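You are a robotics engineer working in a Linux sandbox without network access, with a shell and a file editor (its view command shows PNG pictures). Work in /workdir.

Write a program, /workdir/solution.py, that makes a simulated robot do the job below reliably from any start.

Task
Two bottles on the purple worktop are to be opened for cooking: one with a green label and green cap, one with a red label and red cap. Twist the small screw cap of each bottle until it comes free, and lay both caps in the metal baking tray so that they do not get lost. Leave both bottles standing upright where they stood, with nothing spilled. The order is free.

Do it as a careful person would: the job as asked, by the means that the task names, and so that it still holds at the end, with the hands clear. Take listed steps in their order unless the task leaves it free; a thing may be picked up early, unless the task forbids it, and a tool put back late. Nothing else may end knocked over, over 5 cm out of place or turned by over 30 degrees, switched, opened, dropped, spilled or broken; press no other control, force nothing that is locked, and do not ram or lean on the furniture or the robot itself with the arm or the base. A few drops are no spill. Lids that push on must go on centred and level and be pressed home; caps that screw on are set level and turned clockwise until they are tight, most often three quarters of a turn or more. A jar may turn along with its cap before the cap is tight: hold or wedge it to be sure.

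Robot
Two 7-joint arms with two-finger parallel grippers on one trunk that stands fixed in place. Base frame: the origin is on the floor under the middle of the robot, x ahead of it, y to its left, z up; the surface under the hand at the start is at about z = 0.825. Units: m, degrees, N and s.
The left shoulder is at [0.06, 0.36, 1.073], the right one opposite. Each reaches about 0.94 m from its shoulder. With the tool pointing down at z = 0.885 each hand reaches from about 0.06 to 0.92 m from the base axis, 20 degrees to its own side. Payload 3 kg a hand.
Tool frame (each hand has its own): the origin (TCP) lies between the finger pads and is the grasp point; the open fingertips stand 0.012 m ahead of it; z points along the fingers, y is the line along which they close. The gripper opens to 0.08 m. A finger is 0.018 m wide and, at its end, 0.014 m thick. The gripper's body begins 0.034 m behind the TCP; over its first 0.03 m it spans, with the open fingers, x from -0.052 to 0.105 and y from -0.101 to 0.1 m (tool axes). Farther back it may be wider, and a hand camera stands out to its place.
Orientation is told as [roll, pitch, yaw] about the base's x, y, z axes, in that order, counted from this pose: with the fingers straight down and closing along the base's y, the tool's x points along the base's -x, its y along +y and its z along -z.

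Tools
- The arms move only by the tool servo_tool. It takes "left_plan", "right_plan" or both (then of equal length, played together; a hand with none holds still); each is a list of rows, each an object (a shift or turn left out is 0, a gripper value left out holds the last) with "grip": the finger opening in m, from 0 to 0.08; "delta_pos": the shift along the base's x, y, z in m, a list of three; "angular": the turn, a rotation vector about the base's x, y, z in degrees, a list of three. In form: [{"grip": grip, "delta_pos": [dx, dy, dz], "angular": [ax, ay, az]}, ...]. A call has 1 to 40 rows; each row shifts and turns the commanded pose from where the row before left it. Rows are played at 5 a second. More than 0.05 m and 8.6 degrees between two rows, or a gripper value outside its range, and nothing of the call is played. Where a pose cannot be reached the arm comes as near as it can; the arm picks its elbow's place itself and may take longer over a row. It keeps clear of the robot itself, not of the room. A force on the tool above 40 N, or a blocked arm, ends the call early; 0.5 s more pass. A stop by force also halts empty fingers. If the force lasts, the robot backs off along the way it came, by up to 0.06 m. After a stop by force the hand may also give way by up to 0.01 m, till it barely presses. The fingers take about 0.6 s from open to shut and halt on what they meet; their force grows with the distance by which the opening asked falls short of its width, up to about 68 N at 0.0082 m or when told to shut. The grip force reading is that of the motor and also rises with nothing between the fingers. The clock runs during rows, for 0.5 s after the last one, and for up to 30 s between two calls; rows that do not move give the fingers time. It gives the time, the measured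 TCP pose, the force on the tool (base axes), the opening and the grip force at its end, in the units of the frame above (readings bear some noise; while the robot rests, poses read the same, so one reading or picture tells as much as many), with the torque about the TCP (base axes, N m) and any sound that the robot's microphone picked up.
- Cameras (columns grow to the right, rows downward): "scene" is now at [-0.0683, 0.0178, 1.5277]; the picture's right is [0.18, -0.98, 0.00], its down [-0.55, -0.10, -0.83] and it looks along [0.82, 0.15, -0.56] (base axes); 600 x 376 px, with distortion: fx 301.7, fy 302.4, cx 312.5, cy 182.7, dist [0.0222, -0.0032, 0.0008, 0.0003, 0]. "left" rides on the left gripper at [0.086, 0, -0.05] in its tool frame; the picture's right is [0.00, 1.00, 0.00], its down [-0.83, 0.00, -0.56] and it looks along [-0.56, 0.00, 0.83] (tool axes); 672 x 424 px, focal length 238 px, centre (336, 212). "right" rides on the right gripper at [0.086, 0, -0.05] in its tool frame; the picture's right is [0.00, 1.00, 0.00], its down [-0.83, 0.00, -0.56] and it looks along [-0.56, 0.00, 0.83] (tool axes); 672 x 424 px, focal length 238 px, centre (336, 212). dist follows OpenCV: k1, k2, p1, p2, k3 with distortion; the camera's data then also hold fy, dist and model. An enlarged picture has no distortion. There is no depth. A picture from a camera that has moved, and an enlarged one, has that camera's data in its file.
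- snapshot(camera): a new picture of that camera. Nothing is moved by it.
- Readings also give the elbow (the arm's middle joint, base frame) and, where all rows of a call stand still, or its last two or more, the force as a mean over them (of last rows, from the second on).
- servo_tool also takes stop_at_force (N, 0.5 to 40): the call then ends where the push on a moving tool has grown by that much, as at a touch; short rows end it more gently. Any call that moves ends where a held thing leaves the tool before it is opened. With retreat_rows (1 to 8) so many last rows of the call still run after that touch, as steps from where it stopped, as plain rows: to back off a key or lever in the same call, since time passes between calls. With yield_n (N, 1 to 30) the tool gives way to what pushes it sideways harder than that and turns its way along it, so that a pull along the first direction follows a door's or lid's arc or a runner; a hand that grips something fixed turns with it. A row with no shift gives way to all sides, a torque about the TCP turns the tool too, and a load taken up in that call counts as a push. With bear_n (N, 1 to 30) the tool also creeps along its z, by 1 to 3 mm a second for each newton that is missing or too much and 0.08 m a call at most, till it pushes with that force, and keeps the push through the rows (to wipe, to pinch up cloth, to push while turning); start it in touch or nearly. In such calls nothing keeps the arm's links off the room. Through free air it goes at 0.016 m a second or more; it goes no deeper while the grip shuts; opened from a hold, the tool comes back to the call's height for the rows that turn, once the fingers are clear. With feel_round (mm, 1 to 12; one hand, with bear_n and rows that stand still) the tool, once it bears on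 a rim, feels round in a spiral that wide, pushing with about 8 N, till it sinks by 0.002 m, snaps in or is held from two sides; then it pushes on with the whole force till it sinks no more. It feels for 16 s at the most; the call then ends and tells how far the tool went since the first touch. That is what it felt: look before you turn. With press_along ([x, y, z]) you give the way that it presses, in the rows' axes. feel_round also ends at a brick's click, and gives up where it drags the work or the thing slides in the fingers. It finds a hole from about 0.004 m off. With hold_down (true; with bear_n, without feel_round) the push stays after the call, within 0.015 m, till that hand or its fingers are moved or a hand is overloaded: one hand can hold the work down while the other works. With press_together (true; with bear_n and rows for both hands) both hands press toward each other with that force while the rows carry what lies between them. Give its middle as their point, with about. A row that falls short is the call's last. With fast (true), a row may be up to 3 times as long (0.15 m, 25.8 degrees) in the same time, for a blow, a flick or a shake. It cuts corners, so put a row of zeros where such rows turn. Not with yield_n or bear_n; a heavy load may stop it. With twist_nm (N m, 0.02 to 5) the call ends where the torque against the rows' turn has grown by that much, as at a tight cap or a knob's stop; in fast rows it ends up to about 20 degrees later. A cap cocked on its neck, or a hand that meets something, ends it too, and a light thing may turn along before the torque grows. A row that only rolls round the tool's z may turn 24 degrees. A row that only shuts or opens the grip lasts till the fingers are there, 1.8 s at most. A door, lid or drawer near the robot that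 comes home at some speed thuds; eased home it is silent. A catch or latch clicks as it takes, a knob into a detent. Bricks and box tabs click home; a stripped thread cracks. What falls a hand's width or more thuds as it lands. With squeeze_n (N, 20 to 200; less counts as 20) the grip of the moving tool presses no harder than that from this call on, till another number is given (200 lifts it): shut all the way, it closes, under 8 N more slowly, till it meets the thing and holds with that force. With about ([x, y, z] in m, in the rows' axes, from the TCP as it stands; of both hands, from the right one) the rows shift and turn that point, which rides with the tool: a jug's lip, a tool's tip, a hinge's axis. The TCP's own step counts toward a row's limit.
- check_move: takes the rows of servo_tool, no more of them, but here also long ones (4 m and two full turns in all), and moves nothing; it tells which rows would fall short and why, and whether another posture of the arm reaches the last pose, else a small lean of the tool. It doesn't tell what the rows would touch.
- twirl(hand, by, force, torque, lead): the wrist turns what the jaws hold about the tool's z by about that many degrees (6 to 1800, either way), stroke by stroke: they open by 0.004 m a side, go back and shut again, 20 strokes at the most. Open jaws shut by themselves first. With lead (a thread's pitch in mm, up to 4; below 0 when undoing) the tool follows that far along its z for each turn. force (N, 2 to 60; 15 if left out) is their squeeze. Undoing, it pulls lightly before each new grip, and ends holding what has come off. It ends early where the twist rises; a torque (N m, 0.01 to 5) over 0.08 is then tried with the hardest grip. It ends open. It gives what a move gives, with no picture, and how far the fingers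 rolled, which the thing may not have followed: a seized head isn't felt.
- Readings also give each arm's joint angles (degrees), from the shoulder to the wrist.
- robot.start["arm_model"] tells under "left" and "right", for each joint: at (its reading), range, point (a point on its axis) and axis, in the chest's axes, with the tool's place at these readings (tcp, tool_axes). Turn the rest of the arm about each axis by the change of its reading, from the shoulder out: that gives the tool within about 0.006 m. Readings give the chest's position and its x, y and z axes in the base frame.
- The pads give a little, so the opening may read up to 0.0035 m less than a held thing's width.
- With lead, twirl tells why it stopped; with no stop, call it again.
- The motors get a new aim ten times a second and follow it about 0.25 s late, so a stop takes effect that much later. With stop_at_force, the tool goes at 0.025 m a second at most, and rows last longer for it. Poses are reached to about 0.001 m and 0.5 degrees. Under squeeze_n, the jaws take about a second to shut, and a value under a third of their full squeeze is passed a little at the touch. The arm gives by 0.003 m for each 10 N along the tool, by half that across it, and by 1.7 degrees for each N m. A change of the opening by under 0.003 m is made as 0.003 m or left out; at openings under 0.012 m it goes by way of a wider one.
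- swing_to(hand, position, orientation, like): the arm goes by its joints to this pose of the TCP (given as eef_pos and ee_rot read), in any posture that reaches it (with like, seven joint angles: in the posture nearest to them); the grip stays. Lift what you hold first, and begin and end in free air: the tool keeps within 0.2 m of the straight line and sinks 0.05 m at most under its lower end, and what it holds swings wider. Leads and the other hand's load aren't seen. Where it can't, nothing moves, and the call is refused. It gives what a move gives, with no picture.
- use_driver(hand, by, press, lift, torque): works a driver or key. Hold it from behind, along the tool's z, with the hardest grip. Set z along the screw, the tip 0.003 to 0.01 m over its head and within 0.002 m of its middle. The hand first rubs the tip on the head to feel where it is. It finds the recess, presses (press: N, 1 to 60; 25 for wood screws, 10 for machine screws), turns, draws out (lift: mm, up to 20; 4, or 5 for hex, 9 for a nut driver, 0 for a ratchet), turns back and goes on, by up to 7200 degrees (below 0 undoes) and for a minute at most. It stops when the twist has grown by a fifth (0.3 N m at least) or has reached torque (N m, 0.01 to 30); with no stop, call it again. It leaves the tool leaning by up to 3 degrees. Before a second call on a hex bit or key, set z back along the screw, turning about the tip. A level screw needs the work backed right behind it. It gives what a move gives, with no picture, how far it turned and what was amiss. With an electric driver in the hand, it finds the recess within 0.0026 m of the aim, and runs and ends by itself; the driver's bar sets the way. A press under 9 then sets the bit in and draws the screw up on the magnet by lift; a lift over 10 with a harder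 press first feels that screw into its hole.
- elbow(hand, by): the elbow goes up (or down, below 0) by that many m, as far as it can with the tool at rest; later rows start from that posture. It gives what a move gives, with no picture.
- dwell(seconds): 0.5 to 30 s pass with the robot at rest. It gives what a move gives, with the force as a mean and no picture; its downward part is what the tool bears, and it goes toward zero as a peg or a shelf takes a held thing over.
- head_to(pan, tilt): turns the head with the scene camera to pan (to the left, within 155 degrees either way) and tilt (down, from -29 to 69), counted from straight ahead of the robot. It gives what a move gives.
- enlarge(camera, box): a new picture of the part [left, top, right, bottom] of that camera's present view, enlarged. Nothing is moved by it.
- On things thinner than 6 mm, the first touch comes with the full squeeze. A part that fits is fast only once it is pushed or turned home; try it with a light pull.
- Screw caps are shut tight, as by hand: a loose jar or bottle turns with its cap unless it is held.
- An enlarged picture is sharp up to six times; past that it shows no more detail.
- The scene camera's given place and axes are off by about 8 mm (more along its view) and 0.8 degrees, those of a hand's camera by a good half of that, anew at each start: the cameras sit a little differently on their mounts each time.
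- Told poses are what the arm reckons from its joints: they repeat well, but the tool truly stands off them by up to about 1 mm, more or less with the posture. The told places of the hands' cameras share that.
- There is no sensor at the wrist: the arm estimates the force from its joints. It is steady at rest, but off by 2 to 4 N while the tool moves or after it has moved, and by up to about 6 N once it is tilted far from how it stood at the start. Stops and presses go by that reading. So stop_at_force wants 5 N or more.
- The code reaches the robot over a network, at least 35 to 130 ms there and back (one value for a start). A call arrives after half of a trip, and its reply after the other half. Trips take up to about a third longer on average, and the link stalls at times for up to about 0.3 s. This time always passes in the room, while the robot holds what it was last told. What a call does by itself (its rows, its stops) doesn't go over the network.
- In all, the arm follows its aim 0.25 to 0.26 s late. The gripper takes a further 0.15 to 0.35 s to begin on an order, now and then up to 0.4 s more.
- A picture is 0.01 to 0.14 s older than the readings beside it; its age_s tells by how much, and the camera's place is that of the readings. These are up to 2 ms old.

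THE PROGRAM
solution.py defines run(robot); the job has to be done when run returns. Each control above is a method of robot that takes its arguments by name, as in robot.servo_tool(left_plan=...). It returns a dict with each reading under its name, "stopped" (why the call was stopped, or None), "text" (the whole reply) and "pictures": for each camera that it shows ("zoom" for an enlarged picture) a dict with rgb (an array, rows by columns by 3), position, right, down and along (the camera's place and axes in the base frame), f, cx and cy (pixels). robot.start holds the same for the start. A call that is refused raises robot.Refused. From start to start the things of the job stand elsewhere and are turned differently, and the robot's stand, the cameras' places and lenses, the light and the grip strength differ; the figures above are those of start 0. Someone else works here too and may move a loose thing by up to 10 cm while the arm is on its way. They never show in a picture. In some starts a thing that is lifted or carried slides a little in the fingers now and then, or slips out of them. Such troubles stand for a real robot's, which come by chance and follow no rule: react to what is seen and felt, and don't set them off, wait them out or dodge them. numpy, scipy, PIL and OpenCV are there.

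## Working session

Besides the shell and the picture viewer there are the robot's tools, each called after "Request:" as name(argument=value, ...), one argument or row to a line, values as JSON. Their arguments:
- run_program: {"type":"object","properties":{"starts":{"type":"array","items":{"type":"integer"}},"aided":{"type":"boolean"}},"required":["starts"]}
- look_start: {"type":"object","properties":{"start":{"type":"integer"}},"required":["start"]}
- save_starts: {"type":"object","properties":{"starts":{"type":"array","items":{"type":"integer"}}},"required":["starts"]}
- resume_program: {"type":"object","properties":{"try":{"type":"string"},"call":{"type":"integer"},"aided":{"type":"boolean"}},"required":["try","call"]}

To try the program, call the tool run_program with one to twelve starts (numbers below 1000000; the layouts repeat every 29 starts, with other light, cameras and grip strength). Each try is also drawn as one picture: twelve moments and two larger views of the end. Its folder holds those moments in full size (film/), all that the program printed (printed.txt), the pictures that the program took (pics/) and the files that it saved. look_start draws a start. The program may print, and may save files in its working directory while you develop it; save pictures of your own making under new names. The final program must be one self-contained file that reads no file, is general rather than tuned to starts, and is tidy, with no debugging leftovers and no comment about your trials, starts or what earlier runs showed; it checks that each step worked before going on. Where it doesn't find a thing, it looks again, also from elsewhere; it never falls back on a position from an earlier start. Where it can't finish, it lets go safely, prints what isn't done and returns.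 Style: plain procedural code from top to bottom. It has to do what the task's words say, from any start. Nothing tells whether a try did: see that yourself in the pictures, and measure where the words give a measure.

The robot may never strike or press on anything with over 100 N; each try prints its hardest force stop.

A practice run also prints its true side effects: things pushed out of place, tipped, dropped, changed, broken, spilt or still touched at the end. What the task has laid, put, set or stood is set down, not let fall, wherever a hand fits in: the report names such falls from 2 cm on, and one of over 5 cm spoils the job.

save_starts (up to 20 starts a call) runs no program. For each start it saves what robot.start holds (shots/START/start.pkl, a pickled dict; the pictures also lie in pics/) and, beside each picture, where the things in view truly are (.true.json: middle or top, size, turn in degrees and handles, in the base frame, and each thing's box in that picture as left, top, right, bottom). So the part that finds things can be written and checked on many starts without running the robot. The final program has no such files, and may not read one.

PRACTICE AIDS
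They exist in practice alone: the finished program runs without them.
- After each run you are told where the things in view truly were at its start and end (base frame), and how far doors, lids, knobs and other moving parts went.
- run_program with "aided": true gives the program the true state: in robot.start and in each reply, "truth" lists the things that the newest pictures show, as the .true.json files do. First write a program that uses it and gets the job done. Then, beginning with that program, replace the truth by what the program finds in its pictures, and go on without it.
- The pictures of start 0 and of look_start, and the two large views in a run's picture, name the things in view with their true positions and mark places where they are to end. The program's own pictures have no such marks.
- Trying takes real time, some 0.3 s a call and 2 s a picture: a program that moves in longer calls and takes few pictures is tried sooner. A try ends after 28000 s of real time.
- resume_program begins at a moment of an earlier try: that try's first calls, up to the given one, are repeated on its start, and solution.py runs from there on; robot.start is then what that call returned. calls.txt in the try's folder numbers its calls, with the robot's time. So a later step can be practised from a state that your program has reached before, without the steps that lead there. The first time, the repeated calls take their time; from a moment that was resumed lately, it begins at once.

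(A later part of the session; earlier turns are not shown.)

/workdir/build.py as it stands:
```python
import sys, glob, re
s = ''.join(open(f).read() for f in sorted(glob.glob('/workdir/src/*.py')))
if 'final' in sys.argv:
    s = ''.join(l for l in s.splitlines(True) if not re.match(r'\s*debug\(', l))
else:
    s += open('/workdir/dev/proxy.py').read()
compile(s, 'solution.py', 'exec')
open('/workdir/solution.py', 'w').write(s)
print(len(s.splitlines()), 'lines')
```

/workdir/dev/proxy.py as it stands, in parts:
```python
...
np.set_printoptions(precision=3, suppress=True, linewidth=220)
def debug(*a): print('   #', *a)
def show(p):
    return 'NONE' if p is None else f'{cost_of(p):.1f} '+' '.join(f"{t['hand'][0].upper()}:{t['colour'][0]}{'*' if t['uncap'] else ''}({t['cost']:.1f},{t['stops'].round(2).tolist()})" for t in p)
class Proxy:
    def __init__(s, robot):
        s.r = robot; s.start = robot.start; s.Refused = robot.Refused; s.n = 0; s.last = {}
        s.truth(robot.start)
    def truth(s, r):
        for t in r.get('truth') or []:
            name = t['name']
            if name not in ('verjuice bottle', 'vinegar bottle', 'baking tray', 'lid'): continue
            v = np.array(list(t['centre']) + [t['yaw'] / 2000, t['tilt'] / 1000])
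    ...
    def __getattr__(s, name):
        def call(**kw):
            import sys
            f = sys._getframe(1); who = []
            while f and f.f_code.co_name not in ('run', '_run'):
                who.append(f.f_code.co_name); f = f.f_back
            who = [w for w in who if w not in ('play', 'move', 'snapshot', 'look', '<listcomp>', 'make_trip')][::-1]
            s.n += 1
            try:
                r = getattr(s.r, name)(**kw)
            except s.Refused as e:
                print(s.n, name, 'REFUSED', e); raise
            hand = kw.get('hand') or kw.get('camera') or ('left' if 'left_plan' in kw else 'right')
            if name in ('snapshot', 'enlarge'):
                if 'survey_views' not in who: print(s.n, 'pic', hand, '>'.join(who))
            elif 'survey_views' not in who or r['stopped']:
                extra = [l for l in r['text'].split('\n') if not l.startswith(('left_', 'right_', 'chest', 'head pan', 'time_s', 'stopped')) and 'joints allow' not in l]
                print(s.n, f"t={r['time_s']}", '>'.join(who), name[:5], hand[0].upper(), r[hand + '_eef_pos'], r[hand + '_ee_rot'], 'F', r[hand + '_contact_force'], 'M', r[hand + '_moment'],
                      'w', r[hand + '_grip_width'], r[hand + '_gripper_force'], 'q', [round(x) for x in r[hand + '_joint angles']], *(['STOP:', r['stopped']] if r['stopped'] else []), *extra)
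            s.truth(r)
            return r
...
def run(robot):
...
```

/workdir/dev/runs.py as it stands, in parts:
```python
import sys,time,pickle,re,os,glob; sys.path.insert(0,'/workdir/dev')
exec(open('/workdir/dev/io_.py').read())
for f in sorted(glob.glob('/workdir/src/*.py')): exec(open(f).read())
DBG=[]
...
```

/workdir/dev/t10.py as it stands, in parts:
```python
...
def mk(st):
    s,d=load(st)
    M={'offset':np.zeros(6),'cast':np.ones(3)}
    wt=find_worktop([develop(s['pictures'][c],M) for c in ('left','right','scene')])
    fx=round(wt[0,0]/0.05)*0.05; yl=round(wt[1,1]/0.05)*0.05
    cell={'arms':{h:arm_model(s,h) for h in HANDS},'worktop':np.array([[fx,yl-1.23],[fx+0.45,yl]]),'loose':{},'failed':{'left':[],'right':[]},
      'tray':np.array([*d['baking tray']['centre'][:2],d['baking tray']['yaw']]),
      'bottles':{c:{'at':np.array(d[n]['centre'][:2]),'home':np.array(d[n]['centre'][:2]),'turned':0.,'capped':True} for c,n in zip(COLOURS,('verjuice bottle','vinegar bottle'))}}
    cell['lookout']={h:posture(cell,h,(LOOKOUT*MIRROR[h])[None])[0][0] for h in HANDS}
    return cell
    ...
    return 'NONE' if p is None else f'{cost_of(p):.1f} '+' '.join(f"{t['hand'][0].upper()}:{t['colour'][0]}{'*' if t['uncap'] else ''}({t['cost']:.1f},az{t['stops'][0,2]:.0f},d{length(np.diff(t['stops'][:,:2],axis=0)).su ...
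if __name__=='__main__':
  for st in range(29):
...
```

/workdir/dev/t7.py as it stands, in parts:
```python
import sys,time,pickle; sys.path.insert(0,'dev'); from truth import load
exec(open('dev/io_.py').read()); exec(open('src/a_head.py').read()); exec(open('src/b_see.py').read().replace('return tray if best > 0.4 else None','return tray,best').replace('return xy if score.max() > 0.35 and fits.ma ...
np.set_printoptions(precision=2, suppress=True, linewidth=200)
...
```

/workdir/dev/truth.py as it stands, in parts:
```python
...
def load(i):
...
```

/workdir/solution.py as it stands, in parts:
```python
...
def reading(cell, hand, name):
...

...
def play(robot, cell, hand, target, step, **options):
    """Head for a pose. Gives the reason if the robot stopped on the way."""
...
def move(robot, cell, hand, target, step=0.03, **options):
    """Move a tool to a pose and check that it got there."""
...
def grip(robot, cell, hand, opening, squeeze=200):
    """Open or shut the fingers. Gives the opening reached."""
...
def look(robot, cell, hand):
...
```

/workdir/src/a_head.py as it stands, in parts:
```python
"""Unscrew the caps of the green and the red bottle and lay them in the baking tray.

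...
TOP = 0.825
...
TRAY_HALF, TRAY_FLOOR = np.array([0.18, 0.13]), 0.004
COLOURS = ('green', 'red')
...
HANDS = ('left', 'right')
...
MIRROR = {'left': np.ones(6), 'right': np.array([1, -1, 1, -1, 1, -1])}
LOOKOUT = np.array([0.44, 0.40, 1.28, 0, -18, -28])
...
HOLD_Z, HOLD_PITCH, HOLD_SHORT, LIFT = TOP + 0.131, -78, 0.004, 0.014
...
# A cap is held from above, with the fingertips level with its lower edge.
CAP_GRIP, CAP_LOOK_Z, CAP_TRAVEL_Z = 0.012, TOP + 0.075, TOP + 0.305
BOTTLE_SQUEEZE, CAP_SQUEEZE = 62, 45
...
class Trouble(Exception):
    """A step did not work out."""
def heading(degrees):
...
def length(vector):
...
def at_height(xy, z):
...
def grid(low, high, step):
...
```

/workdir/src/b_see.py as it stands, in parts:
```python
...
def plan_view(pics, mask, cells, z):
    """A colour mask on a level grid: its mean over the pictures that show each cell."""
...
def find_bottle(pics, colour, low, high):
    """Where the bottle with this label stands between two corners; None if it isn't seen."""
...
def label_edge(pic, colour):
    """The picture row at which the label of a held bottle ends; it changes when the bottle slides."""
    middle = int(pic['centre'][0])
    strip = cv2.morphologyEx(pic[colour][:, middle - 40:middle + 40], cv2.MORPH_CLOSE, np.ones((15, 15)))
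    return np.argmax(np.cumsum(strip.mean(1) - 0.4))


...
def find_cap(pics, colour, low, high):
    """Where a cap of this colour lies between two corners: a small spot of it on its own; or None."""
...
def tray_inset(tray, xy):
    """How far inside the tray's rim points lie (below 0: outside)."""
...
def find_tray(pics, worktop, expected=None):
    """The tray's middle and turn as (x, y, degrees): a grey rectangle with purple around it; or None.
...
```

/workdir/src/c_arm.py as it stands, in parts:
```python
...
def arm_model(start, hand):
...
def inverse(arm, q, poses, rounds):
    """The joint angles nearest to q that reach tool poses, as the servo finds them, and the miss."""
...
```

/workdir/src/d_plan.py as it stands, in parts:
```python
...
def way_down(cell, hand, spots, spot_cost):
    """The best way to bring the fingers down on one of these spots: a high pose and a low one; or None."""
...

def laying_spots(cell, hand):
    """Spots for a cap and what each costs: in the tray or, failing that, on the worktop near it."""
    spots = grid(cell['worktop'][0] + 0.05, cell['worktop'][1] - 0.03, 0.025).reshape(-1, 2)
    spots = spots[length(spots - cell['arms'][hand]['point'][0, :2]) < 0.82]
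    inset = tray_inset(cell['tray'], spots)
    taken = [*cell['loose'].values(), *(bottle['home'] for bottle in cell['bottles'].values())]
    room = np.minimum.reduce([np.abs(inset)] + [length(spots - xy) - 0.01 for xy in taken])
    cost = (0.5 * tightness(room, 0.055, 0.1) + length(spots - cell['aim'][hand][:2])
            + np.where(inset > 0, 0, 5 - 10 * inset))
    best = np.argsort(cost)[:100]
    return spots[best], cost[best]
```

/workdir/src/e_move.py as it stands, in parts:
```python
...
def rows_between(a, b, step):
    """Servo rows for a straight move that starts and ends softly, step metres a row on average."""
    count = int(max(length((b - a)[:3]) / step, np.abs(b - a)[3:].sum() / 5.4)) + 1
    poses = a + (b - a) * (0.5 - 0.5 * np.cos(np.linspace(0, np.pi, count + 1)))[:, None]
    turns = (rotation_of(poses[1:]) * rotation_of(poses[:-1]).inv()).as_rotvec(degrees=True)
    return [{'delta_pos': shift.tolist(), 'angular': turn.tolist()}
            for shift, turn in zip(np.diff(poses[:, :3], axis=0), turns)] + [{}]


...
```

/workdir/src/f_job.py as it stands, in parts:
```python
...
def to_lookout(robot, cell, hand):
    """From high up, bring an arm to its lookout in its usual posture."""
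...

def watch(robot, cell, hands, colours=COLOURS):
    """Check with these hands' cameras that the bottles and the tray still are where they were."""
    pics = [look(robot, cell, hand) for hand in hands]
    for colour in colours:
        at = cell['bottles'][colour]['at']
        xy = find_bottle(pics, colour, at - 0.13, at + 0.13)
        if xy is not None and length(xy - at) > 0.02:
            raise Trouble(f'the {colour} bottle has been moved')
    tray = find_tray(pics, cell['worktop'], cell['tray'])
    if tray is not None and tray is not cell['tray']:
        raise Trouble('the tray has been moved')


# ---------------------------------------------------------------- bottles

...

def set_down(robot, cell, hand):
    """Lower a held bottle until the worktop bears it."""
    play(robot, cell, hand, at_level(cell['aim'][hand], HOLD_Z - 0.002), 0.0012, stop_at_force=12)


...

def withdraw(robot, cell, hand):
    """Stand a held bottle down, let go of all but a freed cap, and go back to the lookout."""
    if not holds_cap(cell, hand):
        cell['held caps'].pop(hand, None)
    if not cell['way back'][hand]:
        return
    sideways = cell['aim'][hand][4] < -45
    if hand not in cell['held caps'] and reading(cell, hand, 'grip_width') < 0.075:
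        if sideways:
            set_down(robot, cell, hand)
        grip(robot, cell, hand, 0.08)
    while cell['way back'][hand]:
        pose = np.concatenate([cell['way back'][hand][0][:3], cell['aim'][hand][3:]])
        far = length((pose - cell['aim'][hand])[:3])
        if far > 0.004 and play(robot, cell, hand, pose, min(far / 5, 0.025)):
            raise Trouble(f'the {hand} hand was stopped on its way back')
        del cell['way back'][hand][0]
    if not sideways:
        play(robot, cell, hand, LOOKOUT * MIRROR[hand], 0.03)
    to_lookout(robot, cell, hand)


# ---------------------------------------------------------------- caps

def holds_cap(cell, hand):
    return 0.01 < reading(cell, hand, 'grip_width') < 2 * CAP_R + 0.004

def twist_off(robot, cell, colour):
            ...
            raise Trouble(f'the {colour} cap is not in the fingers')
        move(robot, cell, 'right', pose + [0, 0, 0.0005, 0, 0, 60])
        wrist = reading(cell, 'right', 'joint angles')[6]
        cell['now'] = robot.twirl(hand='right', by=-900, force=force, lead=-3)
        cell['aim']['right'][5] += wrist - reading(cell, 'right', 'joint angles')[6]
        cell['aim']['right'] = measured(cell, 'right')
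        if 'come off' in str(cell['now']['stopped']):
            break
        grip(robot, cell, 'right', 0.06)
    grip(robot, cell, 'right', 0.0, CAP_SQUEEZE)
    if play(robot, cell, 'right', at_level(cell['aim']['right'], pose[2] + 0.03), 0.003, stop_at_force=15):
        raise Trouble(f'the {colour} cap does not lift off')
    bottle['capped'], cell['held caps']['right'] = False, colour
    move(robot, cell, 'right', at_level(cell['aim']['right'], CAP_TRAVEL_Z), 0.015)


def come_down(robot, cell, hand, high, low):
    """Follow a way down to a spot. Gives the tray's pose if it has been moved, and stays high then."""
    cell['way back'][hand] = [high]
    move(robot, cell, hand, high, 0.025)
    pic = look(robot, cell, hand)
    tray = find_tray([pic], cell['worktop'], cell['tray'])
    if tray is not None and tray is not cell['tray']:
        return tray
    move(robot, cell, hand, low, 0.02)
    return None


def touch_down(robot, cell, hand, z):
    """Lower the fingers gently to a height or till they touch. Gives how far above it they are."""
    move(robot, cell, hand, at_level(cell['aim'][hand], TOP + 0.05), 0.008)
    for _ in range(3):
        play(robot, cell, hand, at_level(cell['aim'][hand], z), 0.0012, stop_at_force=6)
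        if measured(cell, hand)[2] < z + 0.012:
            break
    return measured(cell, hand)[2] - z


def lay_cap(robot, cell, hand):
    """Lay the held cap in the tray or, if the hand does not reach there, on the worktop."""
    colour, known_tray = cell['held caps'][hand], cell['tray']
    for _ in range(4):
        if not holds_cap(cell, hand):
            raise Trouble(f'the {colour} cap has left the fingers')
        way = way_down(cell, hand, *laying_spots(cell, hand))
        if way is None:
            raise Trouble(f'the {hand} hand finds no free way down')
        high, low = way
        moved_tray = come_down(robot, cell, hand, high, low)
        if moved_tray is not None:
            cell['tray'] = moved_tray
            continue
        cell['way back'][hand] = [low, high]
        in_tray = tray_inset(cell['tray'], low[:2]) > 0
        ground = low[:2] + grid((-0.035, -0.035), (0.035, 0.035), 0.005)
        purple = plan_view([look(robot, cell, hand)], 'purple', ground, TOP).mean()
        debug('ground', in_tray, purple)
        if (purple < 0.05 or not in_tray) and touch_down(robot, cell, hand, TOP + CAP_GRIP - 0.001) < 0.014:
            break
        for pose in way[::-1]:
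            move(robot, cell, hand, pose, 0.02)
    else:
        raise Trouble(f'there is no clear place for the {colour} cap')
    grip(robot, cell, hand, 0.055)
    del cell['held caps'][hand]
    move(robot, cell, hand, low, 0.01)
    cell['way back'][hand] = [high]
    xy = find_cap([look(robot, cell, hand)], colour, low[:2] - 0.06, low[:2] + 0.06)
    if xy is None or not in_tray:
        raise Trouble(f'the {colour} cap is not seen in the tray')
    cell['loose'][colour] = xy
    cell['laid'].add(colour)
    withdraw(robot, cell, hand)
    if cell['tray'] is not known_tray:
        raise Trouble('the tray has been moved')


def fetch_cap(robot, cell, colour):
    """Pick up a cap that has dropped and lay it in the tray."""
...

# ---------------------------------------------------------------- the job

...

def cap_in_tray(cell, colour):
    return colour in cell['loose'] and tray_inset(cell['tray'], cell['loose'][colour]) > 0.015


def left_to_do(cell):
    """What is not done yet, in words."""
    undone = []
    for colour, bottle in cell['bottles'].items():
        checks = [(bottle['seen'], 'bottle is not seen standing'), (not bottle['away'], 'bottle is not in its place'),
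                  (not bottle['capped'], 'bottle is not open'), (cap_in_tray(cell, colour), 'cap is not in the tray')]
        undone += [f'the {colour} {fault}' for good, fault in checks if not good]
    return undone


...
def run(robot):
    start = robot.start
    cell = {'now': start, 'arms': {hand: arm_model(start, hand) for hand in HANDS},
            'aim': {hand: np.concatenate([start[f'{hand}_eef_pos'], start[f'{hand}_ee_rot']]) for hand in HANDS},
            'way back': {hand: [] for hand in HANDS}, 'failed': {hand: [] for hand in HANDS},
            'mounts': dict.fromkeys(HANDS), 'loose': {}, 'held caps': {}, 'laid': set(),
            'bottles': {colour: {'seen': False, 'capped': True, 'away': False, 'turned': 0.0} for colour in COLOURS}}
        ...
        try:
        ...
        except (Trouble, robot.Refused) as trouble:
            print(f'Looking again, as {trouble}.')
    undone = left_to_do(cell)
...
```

```bash
cd /workdir && python3 - <<'EOF'
s=open('src/f_job.py').read()
old=s[s.index("def watch("):s.index("# ---------------------------------------------------------------- bottles")]
new='''def note_changes(cell, pics, colours=COLOURS):
    """Note where the bottles and the tray are now. Gives the names of those that have been moved."""
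    moved = []
    for colour in colours:
        bottle = cell['bottles'][colour]
        xy = find_bottle(pics, colour, bottle['at'] - 0.13, bottle['at'] + 0.13)
        if xy is not None and length(xy - bottle['at']) > 0.02:
            bottle['at'] = xy
            moved.append(f'the {colour} bottle')
    tray = find_tray(pics, cell['worktop'], cell['tray'])
    if tray is not None and tray is not cell['tray']:
        cell['loose'] = {colour: xy + (tray - cell['tray'])[:2] * cap_in_tray(cell, colour)
                         for colour, xy in cell['loose'].items()}
        cell['tray'] = tray
        moved.append('the tray')
    return moved


def watch(robot, cell, hands, colours=COLOURS):
    """Check with these hands' cameras that nothing has been moved."""
    moved = note_changes(cell, [look(robot, cell, hand) for hand in hands], colours)
    if moved:
        raise Trouble(f'{moved[0]} has been moved')


def cap_in_tray(cell, colour):
    return colour in cell['loose'] and bool(tray_inset(cell['tray'], cell['loose'][colour]) > 0.015)


'''
s=s.replace(old,new)
old=s[s.rindex("def cap_in_tray"):s.index("def left_to_do")]
s=s[:s.rindex("def cap_in_tray")]+s[s.index("def left_to_do"):]

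old=s[s.index("def withdraw("):s.index("# ---------------------------------------------------------------- caps")]
new='''def withdraw(robot, cell, hand):
    """Stand a held bottle down, let go of all but a freed cap, and go back to the lookout."""
    if not holds_cap(cell, hand):
        cell['held caps'].pop(hand, None)
    if not cell['way back'][hand]:
        return
    sideways, opening = cell['aim'][hand][4] < -45, reading(cell, hand, 'grip_width')
    if sideways and opening < 0.075:
        set_down(robot, cell, hand)
        grip(robot, cell, hand, 0.08)
    elif opening < 0.05 and hand not in cell['held caps']:
        grip(robot, cell, hand, CAP_OPENING)
    while cell['way back'][hand]:
        pose = np.concatenate([cell['way back'][hand][0][:3], cell['aim'][hand][3:]])
        far = length((pose - cell['aim'][hand])[:3])
        if far > 0.004 and play(robot, cell, hand, pose, min(far / 5, 0.025)):
            raise Trouble(f'the {hand} hand was stopped on its way back')
        del cell['way back'][hand][0]
    if not sideways:
        if hand not in cell['held caps']:
            grip(robot, cell, hand, 0.08)
        play(robot, cell, hand, LOOKOUT * MIRROR[hand], 0.03)
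    to_lookout(robot, cell, hand)


'''
s=s.replace(old,new)

old=s[s.index("def come_down("):s.index("def touch_down")]
s=s.replace(old,'')
old=s[s.index("def lay_cap("):s.index("# ---------------------------------------------------------------- the job")]
new='''def lay_cap(robot, cell, hand):
    """Lay the held cap in the tray or, if the hand does not reach there, on the worktop."""
    colour, moved, blocked = cell['held caps'][hand], [], []
    for _ in range(5):
        if not holds_cap(cell, hand):
            raise Trouble(f'the {colour} cap has left the fingers')
        way = way_down(cell, hand, *laying_spots(cell, hand, blocked))
        if way is None:
            raise Trouble(f'the {hand} hand finds no free way down')
        high, low = way
        cell['way back'][hand] = [high]
        move(robot, cell, hand, high, 0.025)
        changes = note_changes(cell, [look(robot, cell, hand)])
        if changes:
            moved += changes
            continue
        move(robot, cell, hand, low, 0.02)
        cell['way back'][hand] = [low, high]
        in_tray = tray_inset(cell['tray'], low[:2]) > 0
        ground = low[:2] + grid((-0.035, -0.035), (0.035, 0.035), 0.005)
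        clear = not in_tray or plan_view([look(robot, cell, hand)], 'purple', ground, TOP).mean() < 0.05
        # An early touch means something lies there; one at the next spot too, that the cap has slid down.
        if clear and touch_down(robot, cell, hand, TOP + CAP_GRIP - 0.001) < (0.024 if blocked else 0.014):
            break
        blocked.append(low[:2])
        for pose in (low, high):
            move(robot, cell, hand, pose, 0.02)
    else:
        raise Trouble(f'there is no clear place for the {colour} cap')
    grip(robot, cell, hand, CAP_OPENING)
    del cell['held caps'][hand]
    move(robot, cell, hand, low, 0.01)
    xy = find_cap([look(robot, cell, hand)], colour, low[:2] - 0.06, low[:2] + 0.06)
    if xy is None or not in_tray:
        raise Trouble(f'the {colour} cap is not seen in the tray')
    cell['loose'][colour] = xy
    cell['laid'].add(colour)
    withdraw(robot, cell, hand)
    if moved:
        raise Trouble(f'{moved[0]} has been moved')


def fetch_cap(robot, cell, colour):
    """Pick up a cap that has dropped and lay it in the tray."""
    spot = cell['loose'][colour]
    cell['laid'].add(colour)
    for hand in ('right', 'left'):
        way = way_down(cell, hand, spot[None], [0.0])
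        if way:
            break
    else:
        raise Trouble(f'neither hand gets at the {colour} cap')
    high, low = way
    cell['way back'][hand] = [high]
    move(robot, cell, hand, high)
    watch(robot, cell, HANDS)
    grip(robot, cell, hand, CAP_OPENING)
    move(robot, cell, hand, low, 0.02)
    xy = find_cap([look(robot, cell, hand)], colour, spot - 0.06, spot + 0.06)
    if xy is None or length(xy - spot) > 0.025:
        raise Trouble(f'the {colour} cap is not under the hand')
    low[:2] = xy
    cell['way back'][hand] = [low, high]
    move(robot, cell, hand, low, 0.008)
    floor = TOP + TRAY_FLOOR * (tray_inset(cell['tray'], xy) > 0)
    if touch_down(robot, cell, hand, floor + CAP_GRIP + 0.003) > 0.006:
        raise Trouble(f'the fingers do not get round the {colour} cap')
    grip(robot, cell, hand, 0.0, CAP_SQUEEZE)
    if not holds_cap(cell, hand):
        raise Trouble(f'the {colour} cap is not in the fingers')
    cell['held caps'][hand] = colour
    del cell['loose'][colour]
    for pose in (low, high):
        move(robot, cell, hand, pose, 0.012)
    lay_cap(robot, cell, hand)


'''
s=s.replace(old,new)
s=s.replace("grip(robot, cell, 'right', 0.06)","grip(robot, cell, 'right', CAP_OPENING)")
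open('src/f_job.py','w').write(s)

s=open('src/a_head.py').read()
s=s.replace("CAP_GRIP, CAP_LOOK_Z, CAP_TRAVEL_Z = 0.012, TOP","CAP_GRIP, CAP_OPENING, CAP_LOOK_Z, CAP_TRAVEL_Z = 0.012, 0.055, TOP")
open('src/a_head.py','w').write(s)
s=open('src/d_plan.py').read()
s=s.replace("def laying_spots(cell, hand):","def laying_spots(cell, hand, blocked):").replace("taken = [*cell['loose']","taken = [*blocked, *cell['loose']")
open('src/d_plan.py','w').write(s)

s=open('dev/proxy.py').read()
s=s.replace("def debug(*a): print('   #', *a)","""_print = print
def log(*a):
    with open('log.txt', 'a') as f: _print(*a, file=f)
def print(*a):
    log('>>>', *a); _print(*a)
def debug(*a): log('   #', *a)""")
head,tail=s.split("class Proxy:")
tail=tail.replace("print(","log(")
tail=tail.replace("""'carry', ""","")
open('dev/proxy.py','w').write(head+"class Proxy:"+tail)
s=open('src/f_job.py').read()
s=s.replace("""    set_down(robot, cell, hand)
    return stop, abs(label_edge""","""    set_down(robot, cell, hand)
    return stop, abs(label_edge""")
s=open('src/b_see.py').read()
s=s.replace("    return np.argmax(np.cumsum(strip.mean(1) - 0.4))","    debug('label_edge', np.argmax(np.cumsum(strip.mean(1) - 0.4)))\n    return np.argmax(np.cumsum(strip.mean(1) - 0.4))")
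open('src/b_see.py','w').write(s)
EOF
python3 build.py && python3 -m pyflakes solution.py 2>&1 | head; cat dev/proxy.py | head -12
```

```text
1182 lines
python3.13: No module named pyflakes


# ======== development only
np.set_printoptions(precision=3, suppress=True, linewidth=220)
_print = print
def log(*a):
    with open('log.txt', 'a') as f: _print(*a, file=f)
def print(*a):
    log('>>>', *a); _print(*a)
def debug(*a): log('   #', *a)
def show(p):
    return 'NONE' if p is None else f'{cost_of(p):.1f} '+' '.join(f"{t['hand'][0].upper()}:{t['colour'][0]}{'*' if t['uncap'] else ''}({t['cost']:.1f},{t['stops'].round(2).tolist()})" for t in p)
```

```bash
cd /workdir && cat > dev/mock.py <<'EOF'
import sys,glob,copy,traceback; sys.path.insert(0,'/workdir/dev'); from truth import load
for f in sorted(glob.glob('/workdir/src/*.py')): exec(compile(open(f).read(),f,'exec'))
np.set_printoptions(precision=3, suppress=True, linewidth=200)
def debug(*a): pass
def show(p): return ''
real_wt,real_dev=find_worktop,develop
class Mock:
    class Refused(Exception): pass
    def __init__(s,st,seed,trouble):
        s.start,d=load(st); s.rng=np.random.default_rng(seed); s.trouble=trouble
        M={'offset':np.zeros(6),'cast':np.ones(3)}
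        wt=real_wt([real_dev(s.start['pictures'][c],M) for c in ('left','right','scene')])
        fx=round(wt[0,0]/0.05)*0.05; yl=round(wt[1,1]/0.05)*0.05
        s.wt=np.array([[fx,yl-1.23],[fx+0.45,yl]]); s.tray=np.array([*d['baking tray']['centre'][:2],d['baking tray']['yaw']])
        s.b={c:np.array(d[n]['centre'][:2]) for c,n in zip(COLOURS,('verjuice bottle','vinegar bottle'))}; s.home=copy.deepcopy(s.b)
        s.cap={c:'on' for c in COLOURS}; s.arm={h:arm_model(s.start,h) for h in HANDS}
        s.q={h:np.array(s.start[h+'_joint angles'],float) for h in HANDS}
        s.p={h:np.array(s.start[h+'_eef_pos'],float) for h in HANDS}; s.R={h:Rotation.identity() for h in HANDS}
        s.w={h:.08 for h in HANDS}; s.hold={h:None for h in HANDS}; s.slide=0; s.n=0; s.ev=[]; s.worst=0
    def pose(s,h): return np.concatenate([s.p[h],s.R[h].as_euler('xyz',degrees=True)])
    def reply(s,stopped=None):
        r={'stopped':stopped}; s.n+=1
        for h in HANDS:
            r.update({h+'_eef_pos':s.p[h].tolist(),h+'_ee_rot':s.pose(h)[3:].tolist(),h+'_grip_width':s.w[h],h+'_joint angles':s.q[h].tolist()})
        return r
    def mover(s):
        for _ in range(50):
            w=('green','red','tray')[s.rng.integers(3)]; d=s.rng.uniform(.04,.1)*heading(s.rng.uniform(0,360))
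            if any(v==('b',w) for v in s.hold.values()): continue
            b=copy.deepcopy(s.b); t=s.tray.copy()
            if w=='tray': t[:2]+=d
            else: b[w]+=d
            if length(b['green']-b['red'])>.09 and all(-tray_inset(t,x)>.05 and np.all(x>s.wt[0]+.04) and np.all(x<s.wt[1]-.04) for x in b.values()):
                if w=='tray':
                    for c in COLOURS:
                        if not isinstance(s.cap[c],str) and tray_inset(s.tray,s.cap[c])>0: s.cap[c]=s.cap[c]+d
                elif length(s.b[w]-s.home[w])<.012: s.home[w]=b[w].copy()
                s.b,s.tray=b,t; s.ev.append(f'move {w}@{s.n}'); return
    def servo_tool(s,left_plan=None,right_plan=None,stop_at_force=None,squeeze_n=None):
        h='left' if left_plan else 'right'; rows=left_plan or right_plan; assert 1<=len(rows)<=40
        if s.rng.random()<s.trouble*0.01 and s.p[h][2]>1.0: s.mover()
        for r in rows:
            d=np.array(r.get('delta_pos',[0,0,0.])); a=np.array(r.get('angular',[0,0,0.])); assert length(d)<=.05 and length(a)<=8.6,(d,a)
            s.p[h]=s.p[h]+d; s.R[h]=Rotation.from_rotvec(a,degrees=True)*s.R[h]
            q,miss=inverse(s.arm[h],s.q[h][None],s.pose(h)[None],4); s.q[h]=q[0]
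            if miss[0]>.004 and miss[0]>s.worst: s.worst=miss[0]; s.where=(h,s.pose(h),q[0],[f.name for f in traceback.extract_stack()[-5:-1]])
            held=s.hold[h]
            if held and held[0]=='b':
                s.b[held[1]]=stop_of(s.pose(h))[:2]
                if s.p[h][2]>HOLD_Z+.005 and s.rng.random()<s.trouble*.01:
                    s.slide+=s.rng.uniform(.003,.02); s.ev.append(f'slide@{s.n}')
                    if stop_at_force and s.slide>.014: return s.reply('force')
            if held and held[0]=='c' and s.cap[held[1]]=='held' and length(d)>0:
                if s.rng.random()<s.trouble*.006:
                    for _ in range(99):
                        xy=s.p[h][:2]+s.rng.normal(0,.07,2)
                        if np.all(xy>s.wt[0]+.02) and np.all(xy<s.wt[1]) and min(length(xy-x) for x in s.b.values())>.052 and abs(tray_inset(s.tray,xy)-.012)>.022: break
                    s.cap[held[1]]=xy; s.hold[h]=None; s.w[h]=0.; s.ev.append(f'slip {xy}@{s.n}'); return s.reply('left the tool')
                if stop_at_force and s.p[h][2]<TOP+.017: return s.reply('force')
            if 'grip' in r:
                if r['grip']>0:
                    if held and held[0]=='c' and s.cap[held[1]]=='held':
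                        assert s.p[h][2]<TOP+.03,'cap let fall'; s.cap[held[1]]=s.p[h][:2].copy()
                    if held and held[0]=='b': assert s.p[h][2]<HOLD_Z+.002,'bottle let fall'; s.slide=0
                    s.hold[h]=None; s.w[h]=r['grip']
                elif not held:
                    s.w[h]=0.
                    for c in COLOURS:
                        if s.pose(h)[4]<-45 and length(stop_of(s.pose(h))[:2]-s.b[c])<.008: s.hold[h]=('b',c); s.w[h]=.063
                        if s.pose(h)[4]>-45 and isinstance(s.cap[c],str) and s.cap[c]=='on' and length(s.p[h]-at_height(s.b[c],TOP+.247))<.008: s.hold[h]=('c',c); s.w[h]=.0327
                        if not isinstance(s.cap[c],str) and length(s.p[h]-at_height(s.cap[c],TOP+.017))<.008: s.hold[h]=('c',c); s.w[h]=.0327; s.cap[c]='held'
        return s.reply()
    def swing_to(s,hand,position,orientation,like):
        assert s.p[hand][2]>1.2,'low swing'
        if s.rng.random()<s.trouble*.03: s.ev.append('refuse'); raise s.Refused('no way')
        s.p[hand]=np.array(position); s.R[hand]=Rotation.from_euler('xyz',orientation,degrees=True)
        s.q[hand]=inverse(s.arm[hand],np.array([like]),s.pose(hand)[None],8)[0][0]; return s.reply()
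    def twirl(s,hand,by,force,lead):
        assert s.hold['left']==('b',s.hold[hand][1])
        to=-195+s.rng.uniform(-10,10); s.R[hand]=Rotation.from_euler('z',s.q[hand][6]-to,degrees=True)*s.R[hand]; s.q[hand][6]=to; s.p[hand][2]+=.007
        if s.rng.random()<s.trouble*.1: s.hold[hand]=None; s.w[hand]=.042; s.ev.append('stuck'); return s.reply()
        s.cap[s.hold[hand][1]]='held'; return s.reply('it has come off')
    def snapshot(s,camera): return {'pictures':{camera:{}}}
def calibrate(r): return {'a':1}
def develop(r,m): return {}
def find_worktop(p): return W.wt
def find_tray(p,w,expected=None): return expected if expected is not None and length((expected-W.tray)[:2])<.03 else W.tray.copy()
def find_bottle(p,c,lo,hi): return W.b[c]+W.rng.normal(0,.001,2)
def fit_round(p,c,xy,part,rise=0.): return at_height(W.b[c]+W.rng.normal(0,.0007,2),0.),np.ones(len(p))*(length(W.b[c]-xy)<.015)
def label_edge(p,c): return int(300-W.slide*2600)
def cap_is_on(p,c,xy): return isinstance(W.cap[c],str) and W.cap[c]=='on'
def find_cap(p,c,lo,hi): return None if isinstance(W.cap[c],str) or np.any(W.cap[c]<lo) or np.any(W.cap[c]>hi) else W.cap[c]+W.rng.normal(0,.001,2)
def plan_view(*a): return np.zeros(3)
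if __name__=='__main__':
    import io,contextlib
    seed,trouble=int(sys.argv[1]),float(sys.argv[2])
    for st in (map(int,sys.argv[3:]) if sys.argv[3:] else range(29)):
        W=Mock(st,seed*100+st,trouble); out=io.StringIO()
        try:
            with contextlib.redirect_stdout(out): run(W)
        except Exception: traceback.print_exc(limit=-4)
        ok=all(length(W.b[c]-W.home[c])<.02 and not isinstance(W.cap[c],str) and tray_inset(W.tray,W.cap[c])>0 for c in COLOURS)
        print(st,'OK' if ok else 'FAIL',W.n,W.ev,len(out.getvalue().splitlines()),out.getvalue().replace('\n',' ').replace('Looking again, as','>') if not ok or '-v' in sys.argv else '',f'SHORT {W.worst:.3f} {W.where}' if W.worst else '',flush=True)
EOF
export OMP_NUM_THREADS=1 OPENBLAS_NUM_THREADS=1; timeout 560 python3 dev/mock.py 0 0 > dev/o1.txt 2>&1 & timeout 560 python3 dev/mock.py 1 1 > dev/o2.txt 2>&1; wait; cat dev/o1.txt dev/o2.txt | cut -c1-600
```

```text
Traceback (most recent call last):
  File "/workdir/dev/mock.py", line 98, in <module>
    W=Mock(st,seed*100+st,trouble); out=io.StringIO()
  File "/workdir/dev/mock.py", line 13, in __init__
    fx=round(wt[0,0]/0.05)*0.05; yl=round(wt[1,1]/0.05)*0.05
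             ~~^^^^^
TypeError: 'NoneType' object is not subscriptable
Traceback (most recent call last):
  File "/workdir/dev/mock.py", line 98, in <module>
    W=Mock(st,seed*100+st,trouble); out=io.StringIO()
  File "/workdir/dev/mock.py", line 13, in __init__
    fx=round(wt[0,0]/0.05)*0.05; yl=round(wt[1,1]/0.05)*0.05
             ~~^^^^^
TypeError: 'NoneType' object is not subscriptable
```

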